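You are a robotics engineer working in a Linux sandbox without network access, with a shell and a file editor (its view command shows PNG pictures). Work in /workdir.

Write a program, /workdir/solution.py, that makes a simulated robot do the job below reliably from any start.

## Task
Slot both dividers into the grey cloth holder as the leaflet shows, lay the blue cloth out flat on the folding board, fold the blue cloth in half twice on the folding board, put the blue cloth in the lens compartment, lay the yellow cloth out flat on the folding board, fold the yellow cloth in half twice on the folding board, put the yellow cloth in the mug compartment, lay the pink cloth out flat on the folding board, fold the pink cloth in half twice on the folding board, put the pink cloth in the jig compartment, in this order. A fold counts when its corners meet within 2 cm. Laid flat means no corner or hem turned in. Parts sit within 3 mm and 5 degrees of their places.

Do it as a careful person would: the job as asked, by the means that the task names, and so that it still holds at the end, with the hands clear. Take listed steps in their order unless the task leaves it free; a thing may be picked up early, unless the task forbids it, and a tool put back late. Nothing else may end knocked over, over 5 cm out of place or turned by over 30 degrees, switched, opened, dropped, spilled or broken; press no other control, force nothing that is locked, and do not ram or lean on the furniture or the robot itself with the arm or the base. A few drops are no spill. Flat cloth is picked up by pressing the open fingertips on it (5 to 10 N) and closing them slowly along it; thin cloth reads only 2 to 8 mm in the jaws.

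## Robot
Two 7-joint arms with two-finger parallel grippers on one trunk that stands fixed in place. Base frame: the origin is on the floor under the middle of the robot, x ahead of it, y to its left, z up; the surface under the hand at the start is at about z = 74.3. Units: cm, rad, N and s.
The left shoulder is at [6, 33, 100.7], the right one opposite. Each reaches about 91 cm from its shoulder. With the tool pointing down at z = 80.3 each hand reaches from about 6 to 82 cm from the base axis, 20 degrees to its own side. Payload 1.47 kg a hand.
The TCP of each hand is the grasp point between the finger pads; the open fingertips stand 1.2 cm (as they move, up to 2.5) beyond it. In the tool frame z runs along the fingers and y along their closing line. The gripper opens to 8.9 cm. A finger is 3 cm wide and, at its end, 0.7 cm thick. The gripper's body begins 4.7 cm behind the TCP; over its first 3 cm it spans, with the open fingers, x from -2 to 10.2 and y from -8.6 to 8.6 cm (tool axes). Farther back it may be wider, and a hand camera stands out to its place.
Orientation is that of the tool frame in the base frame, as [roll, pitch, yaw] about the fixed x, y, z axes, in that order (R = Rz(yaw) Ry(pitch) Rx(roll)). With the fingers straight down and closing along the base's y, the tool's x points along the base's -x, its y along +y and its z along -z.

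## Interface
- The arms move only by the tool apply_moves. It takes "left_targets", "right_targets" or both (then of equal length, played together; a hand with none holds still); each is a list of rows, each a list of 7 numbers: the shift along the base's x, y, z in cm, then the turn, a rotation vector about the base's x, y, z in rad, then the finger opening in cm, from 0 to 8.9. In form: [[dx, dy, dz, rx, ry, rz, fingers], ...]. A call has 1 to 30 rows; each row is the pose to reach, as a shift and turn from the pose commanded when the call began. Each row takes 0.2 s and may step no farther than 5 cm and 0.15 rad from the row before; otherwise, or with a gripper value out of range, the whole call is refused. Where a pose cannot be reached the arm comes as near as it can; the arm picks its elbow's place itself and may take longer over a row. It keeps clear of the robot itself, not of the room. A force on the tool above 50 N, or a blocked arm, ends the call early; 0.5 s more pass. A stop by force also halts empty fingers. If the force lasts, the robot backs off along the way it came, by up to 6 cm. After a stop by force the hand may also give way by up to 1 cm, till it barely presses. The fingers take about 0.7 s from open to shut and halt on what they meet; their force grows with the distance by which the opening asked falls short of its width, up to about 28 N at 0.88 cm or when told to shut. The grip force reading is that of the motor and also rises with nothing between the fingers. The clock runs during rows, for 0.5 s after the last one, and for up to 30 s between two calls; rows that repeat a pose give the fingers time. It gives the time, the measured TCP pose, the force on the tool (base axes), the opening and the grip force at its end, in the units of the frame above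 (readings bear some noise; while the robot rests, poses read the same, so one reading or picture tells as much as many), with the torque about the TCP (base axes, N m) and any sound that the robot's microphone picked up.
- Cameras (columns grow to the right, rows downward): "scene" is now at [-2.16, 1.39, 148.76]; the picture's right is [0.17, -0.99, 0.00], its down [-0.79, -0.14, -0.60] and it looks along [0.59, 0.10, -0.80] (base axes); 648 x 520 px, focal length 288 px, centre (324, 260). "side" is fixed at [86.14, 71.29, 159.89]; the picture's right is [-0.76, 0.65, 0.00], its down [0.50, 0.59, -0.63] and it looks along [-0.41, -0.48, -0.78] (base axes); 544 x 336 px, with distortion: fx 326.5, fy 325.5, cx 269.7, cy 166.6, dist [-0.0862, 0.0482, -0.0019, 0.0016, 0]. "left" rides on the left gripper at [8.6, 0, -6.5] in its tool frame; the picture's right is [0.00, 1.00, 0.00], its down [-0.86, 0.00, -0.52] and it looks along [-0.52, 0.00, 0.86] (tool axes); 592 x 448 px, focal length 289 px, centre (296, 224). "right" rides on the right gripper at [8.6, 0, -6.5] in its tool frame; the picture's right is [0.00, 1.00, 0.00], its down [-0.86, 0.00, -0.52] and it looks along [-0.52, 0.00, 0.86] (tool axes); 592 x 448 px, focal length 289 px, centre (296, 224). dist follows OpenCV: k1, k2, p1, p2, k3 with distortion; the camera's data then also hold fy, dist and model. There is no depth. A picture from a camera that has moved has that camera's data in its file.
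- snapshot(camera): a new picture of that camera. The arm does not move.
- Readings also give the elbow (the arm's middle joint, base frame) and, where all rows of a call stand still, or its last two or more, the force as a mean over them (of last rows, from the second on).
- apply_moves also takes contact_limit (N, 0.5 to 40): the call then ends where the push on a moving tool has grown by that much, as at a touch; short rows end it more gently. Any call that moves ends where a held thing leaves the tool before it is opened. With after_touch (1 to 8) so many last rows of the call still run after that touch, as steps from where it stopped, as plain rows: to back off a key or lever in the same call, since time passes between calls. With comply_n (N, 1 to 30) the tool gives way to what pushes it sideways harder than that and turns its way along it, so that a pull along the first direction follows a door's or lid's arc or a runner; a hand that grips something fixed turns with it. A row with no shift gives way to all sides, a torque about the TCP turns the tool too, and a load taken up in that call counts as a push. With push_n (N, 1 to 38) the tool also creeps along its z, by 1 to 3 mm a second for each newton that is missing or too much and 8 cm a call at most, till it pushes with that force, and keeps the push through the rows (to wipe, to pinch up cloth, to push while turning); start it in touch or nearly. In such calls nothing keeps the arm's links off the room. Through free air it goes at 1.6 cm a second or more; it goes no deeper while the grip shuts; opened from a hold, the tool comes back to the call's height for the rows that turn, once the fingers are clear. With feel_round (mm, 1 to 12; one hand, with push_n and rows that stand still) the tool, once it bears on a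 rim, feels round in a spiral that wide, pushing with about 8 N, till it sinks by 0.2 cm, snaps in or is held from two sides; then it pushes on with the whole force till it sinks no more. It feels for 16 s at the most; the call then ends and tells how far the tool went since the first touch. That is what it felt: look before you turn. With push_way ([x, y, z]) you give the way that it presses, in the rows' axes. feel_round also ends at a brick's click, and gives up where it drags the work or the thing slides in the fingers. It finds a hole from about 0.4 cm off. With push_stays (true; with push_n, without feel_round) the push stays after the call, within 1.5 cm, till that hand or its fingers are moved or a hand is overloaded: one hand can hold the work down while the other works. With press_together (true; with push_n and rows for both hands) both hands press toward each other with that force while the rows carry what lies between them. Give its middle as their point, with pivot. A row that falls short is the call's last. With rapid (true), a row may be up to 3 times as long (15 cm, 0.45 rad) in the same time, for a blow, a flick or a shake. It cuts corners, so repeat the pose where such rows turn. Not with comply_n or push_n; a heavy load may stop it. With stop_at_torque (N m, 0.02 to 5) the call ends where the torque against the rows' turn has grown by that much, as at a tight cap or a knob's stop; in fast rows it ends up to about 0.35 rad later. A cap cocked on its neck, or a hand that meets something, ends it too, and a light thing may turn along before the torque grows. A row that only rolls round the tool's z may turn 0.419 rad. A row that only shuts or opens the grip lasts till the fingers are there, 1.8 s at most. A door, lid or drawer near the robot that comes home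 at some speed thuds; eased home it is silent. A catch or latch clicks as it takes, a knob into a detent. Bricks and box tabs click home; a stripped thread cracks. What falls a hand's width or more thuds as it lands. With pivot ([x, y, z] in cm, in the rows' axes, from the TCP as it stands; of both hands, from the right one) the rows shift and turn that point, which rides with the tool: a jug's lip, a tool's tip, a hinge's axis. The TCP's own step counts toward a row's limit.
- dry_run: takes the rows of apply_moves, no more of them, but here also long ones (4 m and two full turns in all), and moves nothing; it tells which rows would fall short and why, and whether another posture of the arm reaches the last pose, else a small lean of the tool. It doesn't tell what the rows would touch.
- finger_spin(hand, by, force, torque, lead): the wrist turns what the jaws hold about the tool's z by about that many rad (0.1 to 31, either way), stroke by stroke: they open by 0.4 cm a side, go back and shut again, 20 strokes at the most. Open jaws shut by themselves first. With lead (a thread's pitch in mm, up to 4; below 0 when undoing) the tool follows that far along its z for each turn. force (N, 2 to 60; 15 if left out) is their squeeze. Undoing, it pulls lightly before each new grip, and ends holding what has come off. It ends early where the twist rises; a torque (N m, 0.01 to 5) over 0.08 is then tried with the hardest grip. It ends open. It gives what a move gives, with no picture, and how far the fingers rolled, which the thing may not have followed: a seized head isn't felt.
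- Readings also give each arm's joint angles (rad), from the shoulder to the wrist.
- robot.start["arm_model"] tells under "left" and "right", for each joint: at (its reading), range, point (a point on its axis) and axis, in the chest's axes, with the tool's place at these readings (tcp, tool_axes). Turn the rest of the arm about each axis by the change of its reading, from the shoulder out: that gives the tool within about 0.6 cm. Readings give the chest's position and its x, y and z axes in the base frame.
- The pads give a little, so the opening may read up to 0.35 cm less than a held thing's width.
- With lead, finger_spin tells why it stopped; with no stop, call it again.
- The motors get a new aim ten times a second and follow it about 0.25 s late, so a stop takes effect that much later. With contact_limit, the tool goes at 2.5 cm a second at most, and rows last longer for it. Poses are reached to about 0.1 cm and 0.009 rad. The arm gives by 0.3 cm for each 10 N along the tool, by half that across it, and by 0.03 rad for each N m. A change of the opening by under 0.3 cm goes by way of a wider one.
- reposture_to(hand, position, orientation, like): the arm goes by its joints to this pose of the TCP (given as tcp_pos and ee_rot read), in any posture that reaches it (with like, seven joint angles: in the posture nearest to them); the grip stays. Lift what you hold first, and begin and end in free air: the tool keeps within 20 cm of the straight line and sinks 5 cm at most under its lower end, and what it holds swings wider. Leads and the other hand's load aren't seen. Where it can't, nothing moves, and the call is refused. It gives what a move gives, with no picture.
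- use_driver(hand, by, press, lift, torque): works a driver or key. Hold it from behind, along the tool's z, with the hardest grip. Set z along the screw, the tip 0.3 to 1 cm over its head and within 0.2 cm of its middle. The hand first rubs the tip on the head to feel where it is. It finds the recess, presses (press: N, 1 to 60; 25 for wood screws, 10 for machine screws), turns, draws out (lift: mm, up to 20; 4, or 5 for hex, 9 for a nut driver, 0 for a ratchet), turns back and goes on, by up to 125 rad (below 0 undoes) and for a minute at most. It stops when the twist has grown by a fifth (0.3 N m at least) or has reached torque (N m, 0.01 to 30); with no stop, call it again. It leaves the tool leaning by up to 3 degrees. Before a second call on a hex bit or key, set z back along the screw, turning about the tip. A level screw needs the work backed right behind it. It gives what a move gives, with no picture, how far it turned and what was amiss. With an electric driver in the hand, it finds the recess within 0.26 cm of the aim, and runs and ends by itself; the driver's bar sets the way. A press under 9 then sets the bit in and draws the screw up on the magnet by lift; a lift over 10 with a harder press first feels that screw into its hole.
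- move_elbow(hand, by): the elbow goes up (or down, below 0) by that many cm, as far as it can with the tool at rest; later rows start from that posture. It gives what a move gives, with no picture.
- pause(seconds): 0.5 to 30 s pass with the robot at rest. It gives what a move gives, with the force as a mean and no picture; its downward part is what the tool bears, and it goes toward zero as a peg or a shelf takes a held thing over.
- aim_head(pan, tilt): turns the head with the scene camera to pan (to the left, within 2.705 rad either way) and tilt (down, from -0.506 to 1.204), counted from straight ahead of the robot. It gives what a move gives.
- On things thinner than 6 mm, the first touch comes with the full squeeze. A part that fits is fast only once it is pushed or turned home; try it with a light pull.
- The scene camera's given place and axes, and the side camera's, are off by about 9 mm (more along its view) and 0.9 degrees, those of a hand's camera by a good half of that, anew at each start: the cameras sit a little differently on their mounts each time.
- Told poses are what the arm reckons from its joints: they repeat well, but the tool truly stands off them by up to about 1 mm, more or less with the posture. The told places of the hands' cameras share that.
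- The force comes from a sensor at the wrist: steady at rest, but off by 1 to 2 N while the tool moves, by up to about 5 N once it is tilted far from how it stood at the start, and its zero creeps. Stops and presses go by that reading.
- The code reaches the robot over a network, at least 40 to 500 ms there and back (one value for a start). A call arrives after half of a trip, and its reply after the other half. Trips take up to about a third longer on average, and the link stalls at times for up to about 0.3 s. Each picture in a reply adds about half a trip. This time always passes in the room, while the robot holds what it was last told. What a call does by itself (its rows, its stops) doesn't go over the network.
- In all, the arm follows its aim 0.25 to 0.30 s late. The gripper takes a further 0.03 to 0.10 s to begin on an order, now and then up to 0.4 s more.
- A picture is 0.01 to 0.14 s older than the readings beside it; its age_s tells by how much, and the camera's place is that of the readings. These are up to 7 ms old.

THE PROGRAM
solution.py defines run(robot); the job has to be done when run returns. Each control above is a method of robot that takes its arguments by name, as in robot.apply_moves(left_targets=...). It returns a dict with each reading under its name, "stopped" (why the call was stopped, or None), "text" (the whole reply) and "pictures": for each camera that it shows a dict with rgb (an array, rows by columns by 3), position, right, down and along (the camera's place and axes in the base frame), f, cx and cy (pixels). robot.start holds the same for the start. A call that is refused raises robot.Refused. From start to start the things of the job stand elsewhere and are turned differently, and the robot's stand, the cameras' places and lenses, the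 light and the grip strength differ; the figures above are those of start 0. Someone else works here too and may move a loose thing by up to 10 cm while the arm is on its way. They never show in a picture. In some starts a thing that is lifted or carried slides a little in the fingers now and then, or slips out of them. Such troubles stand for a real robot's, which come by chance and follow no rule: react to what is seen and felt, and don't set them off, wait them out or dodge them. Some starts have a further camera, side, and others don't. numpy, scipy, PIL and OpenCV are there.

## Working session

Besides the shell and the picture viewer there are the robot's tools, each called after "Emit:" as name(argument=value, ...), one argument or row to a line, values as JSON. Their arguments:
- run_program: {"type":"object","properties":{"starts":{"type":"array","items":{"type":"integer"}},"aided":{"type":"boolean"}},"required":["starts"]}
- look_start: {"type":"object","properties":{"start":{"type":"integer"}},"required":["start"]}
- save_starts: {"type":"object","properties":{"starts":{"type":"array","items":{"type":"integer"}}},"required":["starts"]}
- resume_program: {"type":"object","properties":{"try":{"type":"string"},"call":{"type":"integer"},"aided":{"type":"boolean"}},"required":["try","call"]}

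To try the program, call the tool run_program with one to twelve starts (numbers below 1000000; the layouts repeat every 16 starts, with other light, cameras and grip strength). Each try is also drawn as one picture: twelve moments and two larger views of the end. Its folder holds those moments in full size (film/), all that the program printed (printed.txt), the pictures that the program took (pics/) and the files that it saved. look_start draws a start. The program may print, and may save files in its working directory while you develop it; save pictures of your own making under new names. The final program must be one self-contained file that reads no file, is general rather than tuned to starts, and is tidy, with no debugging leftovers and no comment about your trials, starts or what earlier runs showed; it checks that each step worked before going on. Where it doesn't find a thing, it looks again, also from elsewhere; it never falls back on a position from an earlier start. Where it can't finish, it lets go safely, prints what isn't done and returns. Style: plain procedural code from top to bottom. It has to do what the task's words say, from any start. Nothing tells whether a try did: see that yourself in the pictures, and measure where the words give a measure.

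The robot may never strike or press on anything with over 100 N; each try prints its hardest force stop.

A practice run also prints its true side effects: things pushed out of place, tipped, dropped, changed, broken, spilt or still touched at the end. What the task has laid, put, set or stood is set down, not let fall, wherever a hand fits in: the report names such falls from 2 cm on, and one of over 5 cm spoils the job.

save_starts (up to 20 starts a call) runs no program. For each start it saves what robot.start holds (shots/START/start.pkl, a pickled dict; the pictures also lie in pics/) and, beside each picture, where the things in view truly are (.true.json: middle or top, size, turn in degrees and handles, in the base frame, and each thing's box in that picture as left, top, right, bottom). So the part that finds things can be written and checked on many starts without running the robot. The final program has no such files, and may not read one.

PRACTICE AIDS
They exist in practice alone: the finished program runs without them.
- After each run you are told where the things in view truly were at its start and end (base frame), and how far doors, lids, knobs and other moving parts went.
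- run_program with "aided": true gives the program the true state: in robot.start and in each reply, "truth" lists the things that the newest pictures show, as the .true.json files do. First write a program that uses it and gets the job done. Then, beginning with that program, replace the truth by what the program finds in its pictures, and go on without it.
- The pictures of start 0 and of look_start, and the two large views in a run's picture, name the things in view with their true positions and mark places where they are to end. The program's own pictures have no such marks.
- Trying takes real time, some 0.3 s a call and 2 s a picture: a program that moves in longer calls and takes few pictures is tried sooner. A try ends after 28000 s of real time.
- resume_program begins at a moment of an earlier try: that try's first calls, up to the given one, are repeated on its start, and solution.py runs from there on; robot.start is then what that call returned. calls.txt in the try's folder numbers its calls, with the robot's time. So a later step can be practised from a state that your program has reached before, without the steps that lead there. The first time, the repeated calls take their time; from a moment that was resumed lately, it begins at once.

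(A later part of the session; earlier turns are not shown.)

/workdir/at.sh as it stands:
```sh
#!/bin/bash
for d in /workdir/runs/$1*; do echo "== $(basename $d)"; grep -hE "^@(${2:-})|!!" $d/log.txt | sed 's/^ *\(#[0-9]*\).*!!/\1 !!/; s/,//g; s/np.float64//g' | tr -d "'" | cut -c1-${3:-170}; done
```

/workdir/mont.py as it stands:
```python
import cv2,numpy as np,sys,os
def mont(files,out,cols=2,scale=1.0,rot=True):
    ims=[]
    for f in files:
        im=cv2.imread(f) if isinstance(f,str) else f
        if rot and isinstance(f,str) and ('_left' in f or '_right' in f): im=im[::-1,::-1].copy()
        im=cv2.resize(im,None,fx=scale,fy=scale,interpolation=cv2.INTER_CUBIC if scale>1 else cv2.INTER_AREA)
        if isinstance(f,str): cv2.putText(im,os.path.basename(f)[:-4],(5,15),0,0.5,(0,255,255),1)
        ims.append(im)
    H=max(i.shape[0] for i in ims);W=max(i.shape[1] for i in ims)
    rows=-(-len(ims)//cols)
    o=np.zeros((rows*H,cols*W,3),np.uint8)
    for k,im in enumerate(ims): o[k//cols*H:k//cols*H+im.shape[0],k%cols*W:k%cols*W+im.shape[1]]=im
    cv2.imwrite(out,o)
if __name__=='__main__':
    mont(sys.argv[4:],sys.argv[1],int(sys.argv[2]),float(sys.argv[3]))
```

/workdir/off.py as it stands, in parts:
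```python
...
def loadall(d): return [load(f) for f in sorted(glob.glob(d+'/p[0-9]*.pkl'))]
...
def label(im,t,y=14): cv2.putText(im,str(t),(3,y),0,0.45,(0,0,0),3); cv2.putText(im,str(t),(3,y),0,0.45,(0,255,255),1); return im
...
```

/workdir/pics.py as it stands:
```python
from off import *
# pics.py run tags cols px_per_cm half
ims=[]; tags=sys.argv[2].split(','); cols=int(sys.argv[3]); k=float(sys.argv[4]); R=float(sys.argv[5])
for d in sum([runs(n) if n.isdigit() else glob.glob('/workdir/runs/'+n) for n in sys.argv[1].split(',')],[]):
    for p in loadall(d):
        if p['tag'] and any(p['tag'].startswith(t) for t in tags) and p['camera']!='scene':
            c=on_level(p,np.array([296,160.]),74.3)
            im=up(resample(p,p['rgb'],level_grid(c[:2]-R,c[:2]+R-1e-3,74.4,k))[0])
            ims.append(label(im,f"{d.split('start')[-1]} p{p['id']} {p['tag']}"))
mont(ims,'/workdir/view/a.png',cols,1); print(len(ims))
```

Emit:
run_program(
  starts=[2,4,1,3,5,6,8,10,13],
  aided=true,
)

```text
start 2: the program ran to its end; ended at 107 s after 78 calls; force stops 0; side effects: none; picture: runs/014_start2/film.png
truly, at the start (base frame, cm): green divider middle [59.0, -21.5, 76.6], turned -90.0 degrees; orange divider middle [63.0, -21.5, 76.6], turned -90.0 degrees; blue cloth middle [33.3, 11.3, 75.5], its own corners [[40.1, 2.5, 77.0], [45.5, 19.4, 74.2], [25.6, 20.7, 74.1], [27.1, 0.8, 74.3]], 44% lying open; folding board top [40.0, -21.5, 74.3], turned 90.0 degrees; lens compartment top [33.9, -49.9, 74.4], turned 90.0 degrees; yellow cloth middle [44.8, 8.5, 75.5], its own corners [[39.1, -0.5, 74.1], [48.6, -0.4, 74.1], [50.0, 15.8, 74.1], [39.6, 14.1, 74.1]], 31% lying open; mug compartment top [33.9, -67.1, 74.4], turned 90.0 degrees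; pink cloth middle [63.1, 11.5, 74.2], its own corners [[75.2, -3.1, 74.1], [77.8, 22.6, 74.2], [51.7, 25.6, 74.1], [49.7, 0.0, 76.1]], 100% lying open; jig compartment top [51.1, -49.9, 74.4], turned 90.0 degrees; leaflet middle [75.1, -25.8, 87.3], turned -92.0 degrees
truly, at the end (base frame, cm): green divider middle [59.0, -21.5, 76.6], turned -90.0 degrees; orange divider middle [63.0, -21.5, 76.6], turned -90.0 degrees; blue cloth middle [33.3, 11.3, 75.5], its own corners [[40.1, 2.5, 77.0], [45.5, 19.4, 74.2], [25.6, 20.7, 74.1], [27.1, 0.8, 74.3]], 44% lying open; folding board top [40.0, -21.5, 74.3], turned 90.0 degrees; lens compartment top [33.9, -49.9, 74.4], turned 90.0 degrees; yellow cloth middle [44.8, 8.6, 75.5], its own corners [[39.1, -0.5, 74.1], [48.6, -0.4, 74.1], [50.1, 16.0, 74.1], [39.6, 14.1, 74.1]], 31% lying open; mug compartment top [33.9, -67.1, 74.4], turned 90.0 degrees; pink cloth middle [63.3, 13.5, 74.1], its own corners [[76.1, -0.4, 74.1], [74.4, 22.6, 74.1], [51.9, 26.6, 74.1], [50.1, 1.4, 75.2]], 100% lying open; jig compartment top [51.1, -49.9, 74.4], turned 90.0 degrees

start 4: the program ran to its end; ended at 125 s after 78 calls; force stops 0; side effects: none; picture: runs/014_start4/film.png
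truly, at the start (base frame, cm): green divider middle [64.0, -6.5, 76.6], turned -90.0 degrees; orange divider middle [67.9, -6.8, 76.6], turned -90.0 degrees; blue cloth middle [35.3, 20.9, 75.2], its own corners [[38.3, 11.7, 74.1], [44.9, 29.6, 76.2], [28.0, 30.6, 74.1], [25.9, 11.8, 74.3]], 50% lying open; folding board top [45.0, -6.5, 74.3], turned 90.0 degrees; lens compartment top [38.9, -34.9, 74.4], turned 90.0 degrees; yellow cloth middle [49.8, 23.5, 75.5], its own corners [[44.6, 14.4, 74.1], [53.7, 14.6, 74.1], [55.0, 30.8, 74.1], [44.6, 29.2, 74.1]], 31% lying open; mug compartment top [38.9, -52.1, 74.4], turned 90.0 degrees; pink cloth middle [69.0, 25.9, 74.1], its own corners [[83.0, 12.9, 74.1], [82.2, 38.8, 74.2], [55.9, 38.3, 74.1], [56.7, 12.6, 74.2]], 100% lying open; jig compartment top [56.1, -34.9, 74.4], turned 90.0 degrees; leaflet middle [82.6, -12.2, 87.3], turned -94.0 degrees
truly, at the end (base frame, cm): green divider middle [64.0, -6.5, 76.6], turned -90.0 degrees; orange divider middle [67.9, -6.8, 76.6], turned -90.0 degrees; blue cloth middle [35.3, 20.9, 75.2], its own corners [[38.3, 11.7, 74.1], [44.9, 29.6, 76.2], [28.0, 30.6, 74.1], [25.9, 11.8, 74.3]], 50% lying open; folding board top [45.0, -6.5, 74.3], turned 90.0 degrees; lens compartment top [38.9, -34.9, 74.4], turned 90.0 degrees; yellow cloth middle [49.8, 23.6, 75.5], its own corners [[44.6, 14.4, 74.1], [53.7, 14.6, 74.1], [55.3, 31.1, 74.1], [44.6, 29.2, 74.1]], 32% lying open; mug compartment top [38.9, -52.1, 74.4], turned 90.0 degrees; pink cloth middle [69.8, 30.9, 74.1], its own corners [[82.5, 17.6, 74.1], [83.8, 42.5, 74.1], [58.4, 41.4, 74.1], [56.4, 18.7, 74.2]], 100% lying open; jig compartment top [56.1, -34.9, 74.4], turned 90.0 degrees

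start 1: the program ran to its end; ended at 149 s after 59 calls; force stops 0; side effects: none; picture: runs/014_start1/film.png
truly, at the start (base frame, cm): green divider middle [69.0, -1.5, 76.6], turned -90.0 degrees; orange divider middle [77.2, 0.7, 76.2], turned -89.0 degrees; blue cloth middle [42.3, 26.6, 75.4], its own corners [[49.4, 18.3, 74.1], [53.6, 33.0, 77.0], [33.2, 36.2, 74.1], [31.7, 15.2, 74.2]], 53% lying open; folding board top [50.0, -1.5, 74.3], turned 90.0 degrees; lens compartment top [43.9, -29.9, 74.4], turned 90.0 degrees; yellow cloth middle [54.8, 28.6, 75.5], its own corners [[49.1, 19.6, 74.1], [58.7, 19.6, 74.1], [60.0, 35.8, 74.1], [49.7, 34.2, 74.1]], 31% lying open; mug compartment top [43.9, -47.1, 74.4], turned 90.0 degrees; pink cloth middle [73.4, 33.4, 74.1], its own corners [[85.0, 18.2, 74.1], [88.5, 44.0, 74.2], [62.5, 47.7, 74.1], [59.8, 22.5, 76.7]], 100% lying open; jig compartment top [61.1, -29.9, 74.4], turned 90.0 degrees
truly, at the end (base frame, cm): green divider middle [69.0, -1.5, 76.6], turned -90.0 degrees; orange divider middle [77.2, 0.7, 76.2], turned -89.0 degrees; blue cloth middle [52.8, -45.9, 75.7], its own corners [[62.5, -51.9, 74.6], [54.3, -41.1, 74.7], [43.2, -44.2, 74.5], [51.6, -46.1, 74.5]], 28% lying open; folding board top [50.0, -1.5, 74.3], turned 90.0 degrees; lens compartment top [43.9, -29.9, 74.4], turned 90.0 degrees; yellow cloth middle [51.4, -46.7, 78.1], its own corners [[43.2, -49.5, 75.0], [54.9, -48.4, 76.3], [54.4, -40.2, 74.7], [46.0, -42.9, 74.7]], 26% lying open; mug compartment top [43.9, -47.1, 74.4], turned 90.0 degrees; pink cloth middle [46.5, -3.6, 74.5], its own corners [[59.3, -10.4, 74.4], [59.5, 9.4, 74.5], [33.4, 8.4, 74.4], [35.3, -16.0, 74.8]],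 96% lying open; jig compartment top [61.1, -29.9, 74.4], turned 90.0 degrees

start 3: the program crashed; ended at 98 s after 38 calls; force stops 0; side effects: none; picture: runs/014_start3/film.png
truly, at the start (base frame, cm): green divider middle [69.0, 13.5, 76.6], turned -90.0 degrees; orange divider middle [73.0, 13.5, 76.6], turned -90.0 degrees; blue cloth middle [42.8, 45.9, 75.4], its own corners [[47.7, 38.7, 76.7], [53.7, 54.8, 75.2], [37.6, 56.3, 75.1], [38.0, 34.4, 74.3]], 50% lying open; folding board top [50.0, 13.5, 74.3], turned 90.0 degrees; lens compartment top [43.9, -14.9, 74.4], turned 90.0 degrees; yellow cloth middle [54.8, 43.5, 75.5], its own corners [[49.6, 34.4, 74.1], [58.7, 34.6, 74.1], [60.0, 50.8, 74.1], [49.6, 49.2, 74.1]], 31% lying open; mug compartment top [43.9, -32.1, 74.4], turned 90.0 degrees; pink cloth middle [70.2, 43.5, 75.2], its own corners [[80.6, 34.5, 74.7], [76.8, 54.3, 74.1], [62.3, 52.9, 74.1], [60.2, 34.3, 74.1]], 51% lying open; jig compartment top [61.1, -14.9, 74.4], turned 90.0 degrees
truly, at the end (base frame, cm): green divider middle [69.0, 13.5, 76.6], turned -90.0 degrees; orange divider middle [73.0, 13.5, 76.6], turned -90.0 degrees; blue cloth middle [51.3, -32.5, 77.2], its own corners [[60.8, -27.1, 75.4], [56.4, -30.7, 74.8], [48.1, -30.9, 74.5], [49.9, -31.2, 74.5]], 25% lying open; folding board top [50.0, 13.5, 74.3], turned 90.0 degrees; lens compartment top [43.9, -14.9, 74.4], turned 90.0 degrees; yellow cloth middle [54.6, 42.3, 75.3], its own corners [[52.3, 32.1, 74.1], [58.6, 31.9, 74.1], [60.0, 50.9, 74.1], [48.5, 47.6, 74.1]], 37% lying open; mug compartment top [43.9, -32.1, 74.4], turned 90.0 degrees; pink cloth middle [70.2, 43.5, 75.2], its own corners [[80.6, 34.5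, 74.7], [76.8, 54.3, 74.1], [62.3, 52.9, 74.1], [60.2, 34.3, 74.1]], 51% lying open; jig compartment top [61.1, -14.9, 74.4], turned 90.0 degrees
Traceback (most recent call last):
  File "solution.py", line 913, in run
    else: drags(job, L)
          ~~~~~^^^^^^^^
  File "solution.py", line 907, in drags
    pinch(job, {"right": (C, np.pi / 2, 0)}, w=6, bite=3, stay=0); rise(job, ["right"], 98)
    ~~~~~^^^^^^^^^^^^^^^^^^^^^^^^^^^^^^^^^^^^^^^^^^^^^^^^^^^^^^^^
  File "solution.py", line 828, in pinch
    move(job, {h: [changed(q, by=(0, 0, 9)), changed(q, by=(0, 0, 2))] for h, q in qs.items()})
                   ~~~~~~~^^^^^^^^^^^^^^^^^
  File "solution.py", line 84, in changed
    q[:len(by)] += by
    ~^^^^^^^^^^
IndexError: too many indices for array: array is 0-dimensional, but 1 were indexed

start 5: the program crashed; ended at 99 s after 38 calls; force stops 0; side effects: none; picture: runs/014_start5/film.png
truly, at the start (base frame, cm): green divider middle [64.0, 3.5, 76.6], turned -90.0 degrees; orange divider middle [68.0, 3.5, 76.6], turned -90.0 degrees; blue cloth middle [35.7, 30.3, 75.4], its own corners [[42.7, 25.4, 74.1], [43.9, 39.5, 76.7], [27.9, 39.1, 74.1], [29.2, 20.8, 74.1]], 44% lying open; folding board top [45.0, 3.5, 74.3], turned 90.0 degrees; lens compartment top [38.9, -24.9, 74.4], turned 90.0 degrees; yellow cloth middle [49.8, 33.5, 75.5], its own corners [[44.1, 24.5, 74.1], [53.7, 24.6, 74.1], [55.0, 40.8, 74.1], [44.6, 39.2, 74.1]], 31% lying open; mug compartment top [38.9, -42.1, 74.4], turned 90.0 degrees; pink cloth middle [65.0, 32.4, 75.5], its own corners [[60.4, 24.2, 74.1], [67.0, 21.6, 74.2], [68.9, 42.7, 74.3], [59.6, 39.9, 74.1]], 32% lying open; jig compartment top [56.1, -24.9, 74.4], turned 90.0 degrees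; leaflet middle [82.9, -2.6, 87.3], turned -90.0 degrees
truly, at the end (base frame, cm): green divider middle [64.0, 3.5, 76.6], turned -90.0 degrees; orange divider middle [68.0, 3.5, 76.6], turned -90.0 degrees; blue cloth middle [48.1, -42.6, 77.4], its own corners [[54.8, -38.0, 74.8], [50.2, -39.6, 74.9], [43.1, -44.4, 74.8], [46.0, -42.8, 74.5]], 22% lying open; folding board top [45.0, 3.5, 74.3], turned 90.0 degrees; lens compartment top [38.9, -24.9, 74.4], turned 90.0 degrees; yellow cloth middle [49.7, 32.6, 75.4], its own corners [[46.1, 22.7, 74.1], [53.6, 22.8, 74.1], [55.0, 40.9, 74.1], [44.3, 38.7, 74.1]], 36% lying open; mug compartment top [38.9, -42.1, 74.4], turned 90.0 degrees; pink cloth middle [65.0, 32.4, 75.5], its own corners [[60.4, 24.2, 74.1], [67.0, 21.6, 74.2], [68.9, 42.7, 74.3], [59.6, 39.9, 74.1]], 32% lying open; jig compartment top [56.1, -24.9, 74.4], turned 90.0 degrees
Traceback (most recent call last):
  File "solution.py", line 913, in run
    else: drags(job, L)
          ~~~~~^^^^^^^^
  File "solution.py", line 907, in drags
    pinch(job, {"right": (C, np.pi / 2, 0)}, w=6, bite=3, stay=0); rise(job, ["right"], 98)
    ~~~~~^^^^^^^^^^^^^^^^^^^^^^^^^^^^^^^^^^^^^^^^^^^^^^^^^^^^^^^^
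  File "solution.py", line 828, in pinch
    move(job, {h: [changed(q, by=(0, 0, 9)), changed(q, by=(0, 0, 2))] for h, q in qs.items()})
                   ~~~~~~~^^^^^^^^^^^^^^^^^
  File "solution.py", line 84, in changed
    q[:len(by)] += by
    ~^^^^^^^^^^
IndexError: too many indices for array: array is 0-dimensional, but 1 were indexed

start 6: the program ran to its end; ended at 150 s after 58 calls; force stops 0; side effects: none; picture: runs/014_start6/film.png
truly, at the start (base frame, cm): green divider middle [69.0, 3.5, 76.6], turned -90.0 degrees; orange divider middle [73.0, 3.5, 76.6], turned -90.0 degrees; blue cloth middle [42.0, 37.3, 75.3], its own corners [[48.7, 29.5, 74.1], [53.2, 46.7, 74.4], [34.3, 47.0, 76.3], [33.0, 29.3, 74.4]], 50% lying open; folding board top [50.0, 3.5, 74.3], turned 90.0 degrees; lens compartment top [43.9, -24.9, 74.4], turned 90.0 degrees; yellow cloth middle [54.8, 33.5, 75.5], its own corners [[49.1, 24.5, 74.1], [58.7, 24.6, 74.1], [60.0, 40.8, 74.1], [49.6, 39.2, 74.1]], 31% lying open; mug compartment top [43.9, -42.1, 74.4], turned 90.0 degrees; pink cloth middle [73.8, 37.6, 75.2], its own corners [[82.4, 28.5, 74.1], [82.2, 48.0, 74.1], [66.2, 46.8, 74.1], [63.6, 29.1, 74.1]], 50% lying open; jig compartment top [61.1, -24.9, 74.4], turned 90.0 degrees
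truly, at the end (base frame, cm): green divider middle [69.0, 3.5, 76.6], turned -90.0 degrees; orange divider middle [73.0, 3.5, 76.6], turned -90.0 degrees; blue cloth middle [52.2, -41.2, 75.8], its own corners [[55.5, -43.5, 74.5], [54.6, -34.7, 74.6], [50.7, -34.7, 74.5], [49.7, -40.7, 74.5]], 27% lying open; folding board top [50.0, 3.5, 74.3], turned 90.0 degrees; lens compartment top [43.9, -24.9, 74.4], turned 90.0 degrees; yellow cloth middle [53.2, -40.1, 78.7], its own corners [[44.0, -34.7, 74.5], [54.7, -38.4, 74.6], [56.4, -33.9, 74.5], [53.0, -32.8, 74.5]], 26% lying open; mug compartment top [43.9, -42.1, 74.4], turned 90.0 degrees; pink cloth middle [46.6, 1.3, 74.8], its own corners [[57.5, -1.3, 74.4], [60.5, 12.4, 74.8], [34.7, 13.4, 74.4], [35.7, -10.9, 75.2]], 85% lying open; jig compartment top [61.1, -24.9, 74.4], turned 90.0 degrees

start 8: the program ran to its end; ended at 157 s after 58 calls; force stops 0; side effects: none; picture: runs/014_start8/film.png
truly, at the start (base frame, cm): green divider middle [64.0, 3.5, 76.6], turned -90.0 degrees; orange divider middle [68.0, 3.5, 76.6], turned -90.0 degrees; blue cloth middle [39.4, 35.0, 75.8], its own corners [[47.2, 26.9, 74.3], [49.6, 44.0, 75.1], [32.3, 44.8, 76.7], [32.8, 24.0, 74.2]], 47% lying open; folding board top [45.0, 3.5, 74.3], turned 90.0 degrees; lens compartment top [38.9, -24.9, 74.4], turned 90.0 degrees; yellow cloth middle [49.8, 33.5, 75.5], its own corners [[44.5, 24.3, 74.1], [53.7, 24.6, 74.1], [55.0, 40.8, 74.1], [44.6, 39.2, 74.1]], 31% lying open; mug compartment top [38.9, -42.1, 74.4], turned 90.0 degrees; pink cloth middle [65.4, 33.6, 75.3], its own corners [[74.3, 23.5, 74.1], [73.8, 44.3, 74.1], [57.9, 42.8, 74.1], [55.9, 25.4, 74.1]], 50%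 lying open; jig compartment top [56.1, -24.9, 74.4], turned 90.0 degrees; leaflet middle [81.6, -9.6, 87.3], turned -92.0 degrees
truly, at the end (base frame, cm): green divider middle [64.0, 3.5, 76.6], turned -90.0 degrees; orange divider middle [68.0, 3.5, 76.6], turned -90.0 degrees; blue cloth middle [47.5, -40.9, 75.5], its own corners [[59.8, -48.3, 74.5], [49.3, -35.7, 74.5], [45.2, -35.3, 74.6], [46.3, -41.9, 74.5]], 32% lying open; folding board top [45.0, 3.5, 74.3], turned 90.0 degrees; lens compartment top [38.9, -24.9, 74.4], turned 90.0 degrees; yellow cloth middle [47.6, -41.3, 78.9], its own corners [[43.6, -47.6, 74.5], [51.1, -44.5, 75.6], [52.2, -34.7, 74.5], [44.6, -39.7, 76.2]], 22% lying open; mug compartment top [38.9, -42.1, 74.4], turned 90.0 degrees; pink cloth middle [41.1, 1.0, 74.6], its own corners [[52.4, -1.6, 74.4], [54.7, 12.7, 74.5], [29.1, 12.9, 74.4], [31.6, -10.4, 74.4]], 87% lying open; jig compartment top [56.1, -24.9, 74.4], turned 90.0 degrees

start 10: the program ran to its end; ended at 163 s after 58 calls; force stops 0; side effects: none; picture: runs/014_start10/film.png
truly, at the start (base frame, cm): green divider middle [64.0, 3.5, 76.6], turned -90.0 degrees; orange divider middle [70.3, 3.2, 76.2], turned -91.0 degrees; blue cloth middle [38.0, 36.1, 75.3], its own corners [[45.8, 27.2, 76.0], [50.5, 44.4, 74.7], [31.5, 46.6, 74.1], [31.0, 23.9, 74.8]], 52% lying open; folding board top [45.0, 3.5, 74.3], turned 90.0 degrees; lens compartment top [38.9, -24.9, 74.4], turned 90.0 degrees; yellow cloth middle [49.8, 33.5, 75.5], its own corners [[44.0, 24.5, 74.1], [53.7, 24.6, 74.1], [55.0, 40.8, 74.1], [44.6, 39.2, 74.1]], 31% lying open; mug compartment top [38.9, -42.1, 74.4], turned 90.0 degrees; pink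 cloth middle [65.1, 35.2, 75.3], its own corners [[73.9, 25.0, 74.1], [73.3, 45.8, 74.1], [57.2, 44.5, 74.1], [55.6, 27.6, 74.1]], 50% lying open; jig compartment top [56.1, -24.9, 74.4], turned 90.0 degrees
truly, at the end (base frame, cm): green divider middle [64.0, 3.5, 76.6], turned -90.0 degrees; orange divider middle [70.3, 3.2, 76.2], turned -91.0 degrees; blue cloth middle [48.0, -44.5, 76.3], its own corners [[50.8, -49.1, 74.5], [56.2, -37.8, 76.3], [46.0, -38.2, 74.5], [44.8, -45.3, 74.5]], 25% lying open; folding board top [45.0, 3.5, 74.3], turned 90.0 degrees; lens compartment top [38.9, -24.9, 74.4], turned 90.0 degrees; yellow cloth middle [46.7, -41.2, 77.6], its own corners [[43.6, -47.3, 76.8], [51.1, -45.4, 78.2], [50.6, -32.5, 74.5], [44.8, -42.0, 77.2]], 27% lying open; mug compartment top [38.9, -42.1, 74.4], turned 90.0 degrees; pink cloth middle [40.9, 1.2, 74.5], its own corners [[55.0, -9.6, 74.5], [53.5, 14.1, 74.8], [28.1, 13.1, 74.4], [31.4, -10.0, 74.4]], 97% lying open; jig compartment top [56.1, -24.9, 74.4], turned 90.0 degrees

start 13: the program ran to its end; ended at 164 s after 59 calls; force stops 0; side effects: none; picture: runs/014_start13/film.png
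truly, at the start (base frame, cm): green divider middle [59.0, -31.5, 76.6], turned -90.0 degrees; orange divider middle [63.0, -31.5, 76.6], turned -90.0 degrees; blue cloth middle [34.0, 3.1, 75.6], its own corners [[41.7, -4.7, 76.8], [45.8, 12.1, 74.1], [25.0, 10.7, 75.1], [26.9, -10.1, 74.3]], 52% lying open; folding board top [40.0, -31.5, 74.3], turned 90.0 degrees; lens compartment top [33.9, -59.9, 74.4], turned 90.0 degrees; yellow cloth middle [44.8, -1.5, 75.5], its own corners [[39.0, -10.4, 74.1], [48.7, -10.4, 74.1], [50.0, 5.8, 74.1], [39.6, 4.2, 74.1]], 31% lying open; mug compartment top [33.9, -77.1, 74.4], turned 90.0 degrees; pink cloth middle [60.9, 2.4, 75.3], its own corners [[67.2, -5.4, 75.4], [72.3, 10.6, 74.1], [51.2, 9.8, 74.4], [50.9, -7.6, 74.1]], 48% lying open; jig compartment top [51.1, -59.9, 74.4], turned 90.0 degrees; leaflet middle [79.0, -22.8, 87.3], turned -83.0 degrees
truly, at the end (base frame, cm): green divider middle [59.0, -31.5, 76.6], turned -90.0 degrees; orange divider middle [63.0, -31.5, 76.6], turned -90.0 degrees; blue cloth middle [42.0, -77.8, 75.8], its own corners [[44.9, -79.3, 74.5], [46.8, -71.0, 74.5], [42.9, -70.9, 74.5], [37.9, -77.4, 74.5]], 29% lying open; folding board top [40.0, -31.5, 74.3], turned 90.0 degrees; lens compartment top [33.9, -59.9, 74.4], turned 90.0 degrees; yellow cloth middle [42.9, -74.6, 77.5], its own corners [[40.1, -83.2, 74.9], [47.0, -75.8, 77.4], [49.0, -78.2, 75.8], [36.7, -69.5, 74.5]], 28% lying open; mug compartment top [33.9, -77.1, 74.4], turned 90.0 degrees; pink cloth middle [35.4, -33.6, 74.5], its own corners [[49.8, -44.9, 74.8], [47.3, -19.9, 74.4], [22.1, -22.3, 74.1], [26.3, -44.9, 74.4]], 100% lying open; jig compartment top [51.1, -59.9, 74.4], turned 90.0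 degrees
```

```bash
cd /workdir; ./at.sh 014 'T |slid|skip' 130; python3 pics.py 14 start,dragged 6 5.5 22; cp view/a.png view/b.png; cat > t1.py <<'E'
from off import *
ims=[]
for s in (2,4):
    for p in loadall(f'runs/014_start{s}'):
        if p['camera']=='left' and p['tag'][1]==' ':
            ims.append(label(cv2.resize(np.ascontiguousarray(p['rgb'][205:365,206:386][::-1,::-1,::-1]),None,fx=1.1,fy=1.1),p['tag']))
mont(ims,'view/a.png',9,1)
E
python3 t1.py
```

```text
== 014_start1
@slid 3 [[-1.4 -2.7 0.0] [-0.4 -2.1 0.0] [0.6 -1.1 -1.2] [-2.0 -1.9 0.0]]
@slid 3 [[0.0 0.0 0.0] [0.0 0.0 0.0] [0.0 0.0 0.0] [0.0 0.0 0.0]]
#39 !! right hand out of reach approached as far as the arm can: row 17 (row 17: the arm would meet the other arm; short by 1.9 cm
#43 !! right hand out of reach approached as far as the arm can: row 3 (row 3: the arm would meet the other arm; short by 2.4 cm a
@slid 3 [[-1.5 -2.3 0.0] [-1.6 -2.0 0.0] [-1.5 -1.9 0.0] [-2.0 -2.0 0.1]]
== 014_start10
@slid 3 [[-1.4 -2.3 -0.1] [-0.1 -2.2 0.0] [0.3 -0.5 -0.2] [-2.1 -2.2 0.0]]
@slid 3 [[0.5 -2.3 0.0] [2.2 -1.5 0.0] [1.0 -0.9 0.0] [0.3 -1.6 0.0]]
@slid 3 [[-1.7 -3.2 0.0] [-1.7 -2.0 0.0] [-1.6 -1.8 0.0] [-1.4 -1.3 0.0]]
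== 014_start13
@slid 3 [[-0.7 -2.3 0.0] [-0.2 -2.1 0.1] [-0.5 -1.3 0.0] [-2.1 -1.7 0.0]]
@slid 3 [[0.0 0.0 0.0] [0.0 0.0 0.0] [0.0 0.0 0.0] [0.0 0.0 0.0]]
#39 !! right hand out of reach approached as far as the arm can: row 16 (row 16: the arm would meet the other arm; short by 1.1 cm
#43 !! right hand out of reach approached as far as the arm can: row 3 (row 3: the arm would meet the other arm; short by 1.1 cm a
@slid 3 [[-1.6 -1.6 0.0] [-1.9 -1.8 0.0] [-1.8 -1.9 -0.3] [-0.9 -1.4 0.0]]
== 014_start2
@T 1.5 diag s1 f5 open 0.0 corner in hand [-4.4 -0.0 -5.9] after [0.1 0.0 0.0]
@T 1.5 perp s1 f5 open 0.0 corner in hand [-3.6 3.0 -5.6] after [0.0 -0.2 0.0]
@skip
@T 2.2 perp s1 f5 open 0.25 corner in hand [-0.0 -1.0 -0.2] after [0.7 -0.2 0.1]
@T 3.0 diag s1 f5 open 0.25 corner in hand [-0.1 0.1 -0.8] after [1.2 0.2 -0.1]
@T 3.0 perp s1 f5 open 0.0 corner in hand [-5.2 -3.1 -6.6] after [0.0 0.0 0.0]
@T 5.0 diag s0 f5 open 0.0 corner in hand [-6.7 0.5 -5.8] after [-1.1 0.3 0.0]
@T 3 par s1 f5 open 0.25 corner in hand [-0.1 -0.3 -0.2] after [1.3 -1.2 0.0]
== 014_start3
@slid 1.5 [[-1.3 -2.2 0.0] [-0.3 -1.9 0.4] [0.2 -0.6 -1.0] [-2.4 -1.9 -0.1]]
@slid 1.5 [[0.0 0.0 0.0] [0.0 0.0 0.0] [0.0 0.0 0.0] [0.0 0.0 0.0]]
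== 014_start4
@T 1.5 diag s0 f5 open 0.0 corner in hand [-4.1 -0.0 -5.8] after [-1.5 -0.0 0.0]
@T 1.5 perp s0 f5 open 0.08 corner in hand [-2.8 2.9 -5.8] after [-1.2 -0.2 0.0]
@skip
@T 2.2 perp s0 f5 open 0.24 corner in hand [-0.0 -0.9 -0.2] after [-1.3 -0.1 0.0]
@T 3.0 diag s0 f5 open 0.12 corner in hand [-1.6 -0.3 -1.0] after [-1.6 0.0 -0.1]
@T 3.0 perp s0 f5 open 0.24 corner in hand [-0.1 -1.0 -0.5] after [-0.5 -0.1 0.0]
@T 4.5 par s0 f5 open 0.24 corner in hand [-0.6 -0.9 -2.3] after [1.4 0.7 0.0]
#74 !! stopped in row 4 (left hand): the held thing left the tool; the commanded pose is now the measured one
@T 2.2 diag s1 f9 open 0.04 corner in hand [-1.9 -0.1 -0.8] after [-0.5 0.2 0.0]
== 014_start5
@slid 5 [[-1.4 -2.6 0.0] [-0.7 -2.0 -0.2] [0.3 -1.4 -1.2] [-2.0 -2.0 0.0]]
@slid 5 [[0.0 0.0 0.0] [0.0 0.0 0.0] [0.0 0.0 0.0] [0.0 0.0 0.0]]
== 014_start6
@slid 1.5 [[-1.4 -2.3 0.0] [-0.8 -2.3 0.0] [0.8 -1.3 -2.2] [-2.0 -2.5 -0.4]]
#28 !! left hand out of reach approached as far as the arm can: row 22 (row 22: joint 1 at its end (1 is at the shoulder); short b
#30 !! left hand out of reach approached as far as the arm can: row 3 (row 3: joint 1 at its end (1 is at the shoulder); short by 
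#31 !! left hand out of reach approached as far as the arm can: row 1 (row 1: joint 1 at its end (1 is at the shoulder); short by 
#36 !! left hand out of reach approached as far as the arm can: row 5 (row 5: joint 1 at its end (1 is at the shoulder); short by 
#37 !! left hand out of reach approached as far as the arm can: row 1 (row 1: joint 1 at its end (1 is at the shoulder); short by 
@slid 1.5 [[0.4 -1.1 0.0] [1.5 -1.1 0.0] [0.6 -0.6 0.0] [0.3 -0.7 0.0]]
@slid 1.5 [[-1.5 -1.9 0.0] [-1.3 -2.0 0.0] [-1.4 -1.7 0.0] [-1.9 -1.9 0.0]]
== 014_start8
@slid 5 [[-1.5 -2.4 0.0] [-0.9 -2.0 0.0] [0.3 -1.4 -1.4] [-2.3 -1.9 0.0]]
@slid 5 [[1.5 -2.9 0.0] [2.0 -2.0 0.0] [0.9 -1.4 0.0] [0.3 -2.1 0.4]]
@slid 5 [[-1.7 -2.3 0.0] [-1.6 -2.3 0.0] [-1.4 -2.0 0.0] [-1.5 -1.8 0.0]]
38
```

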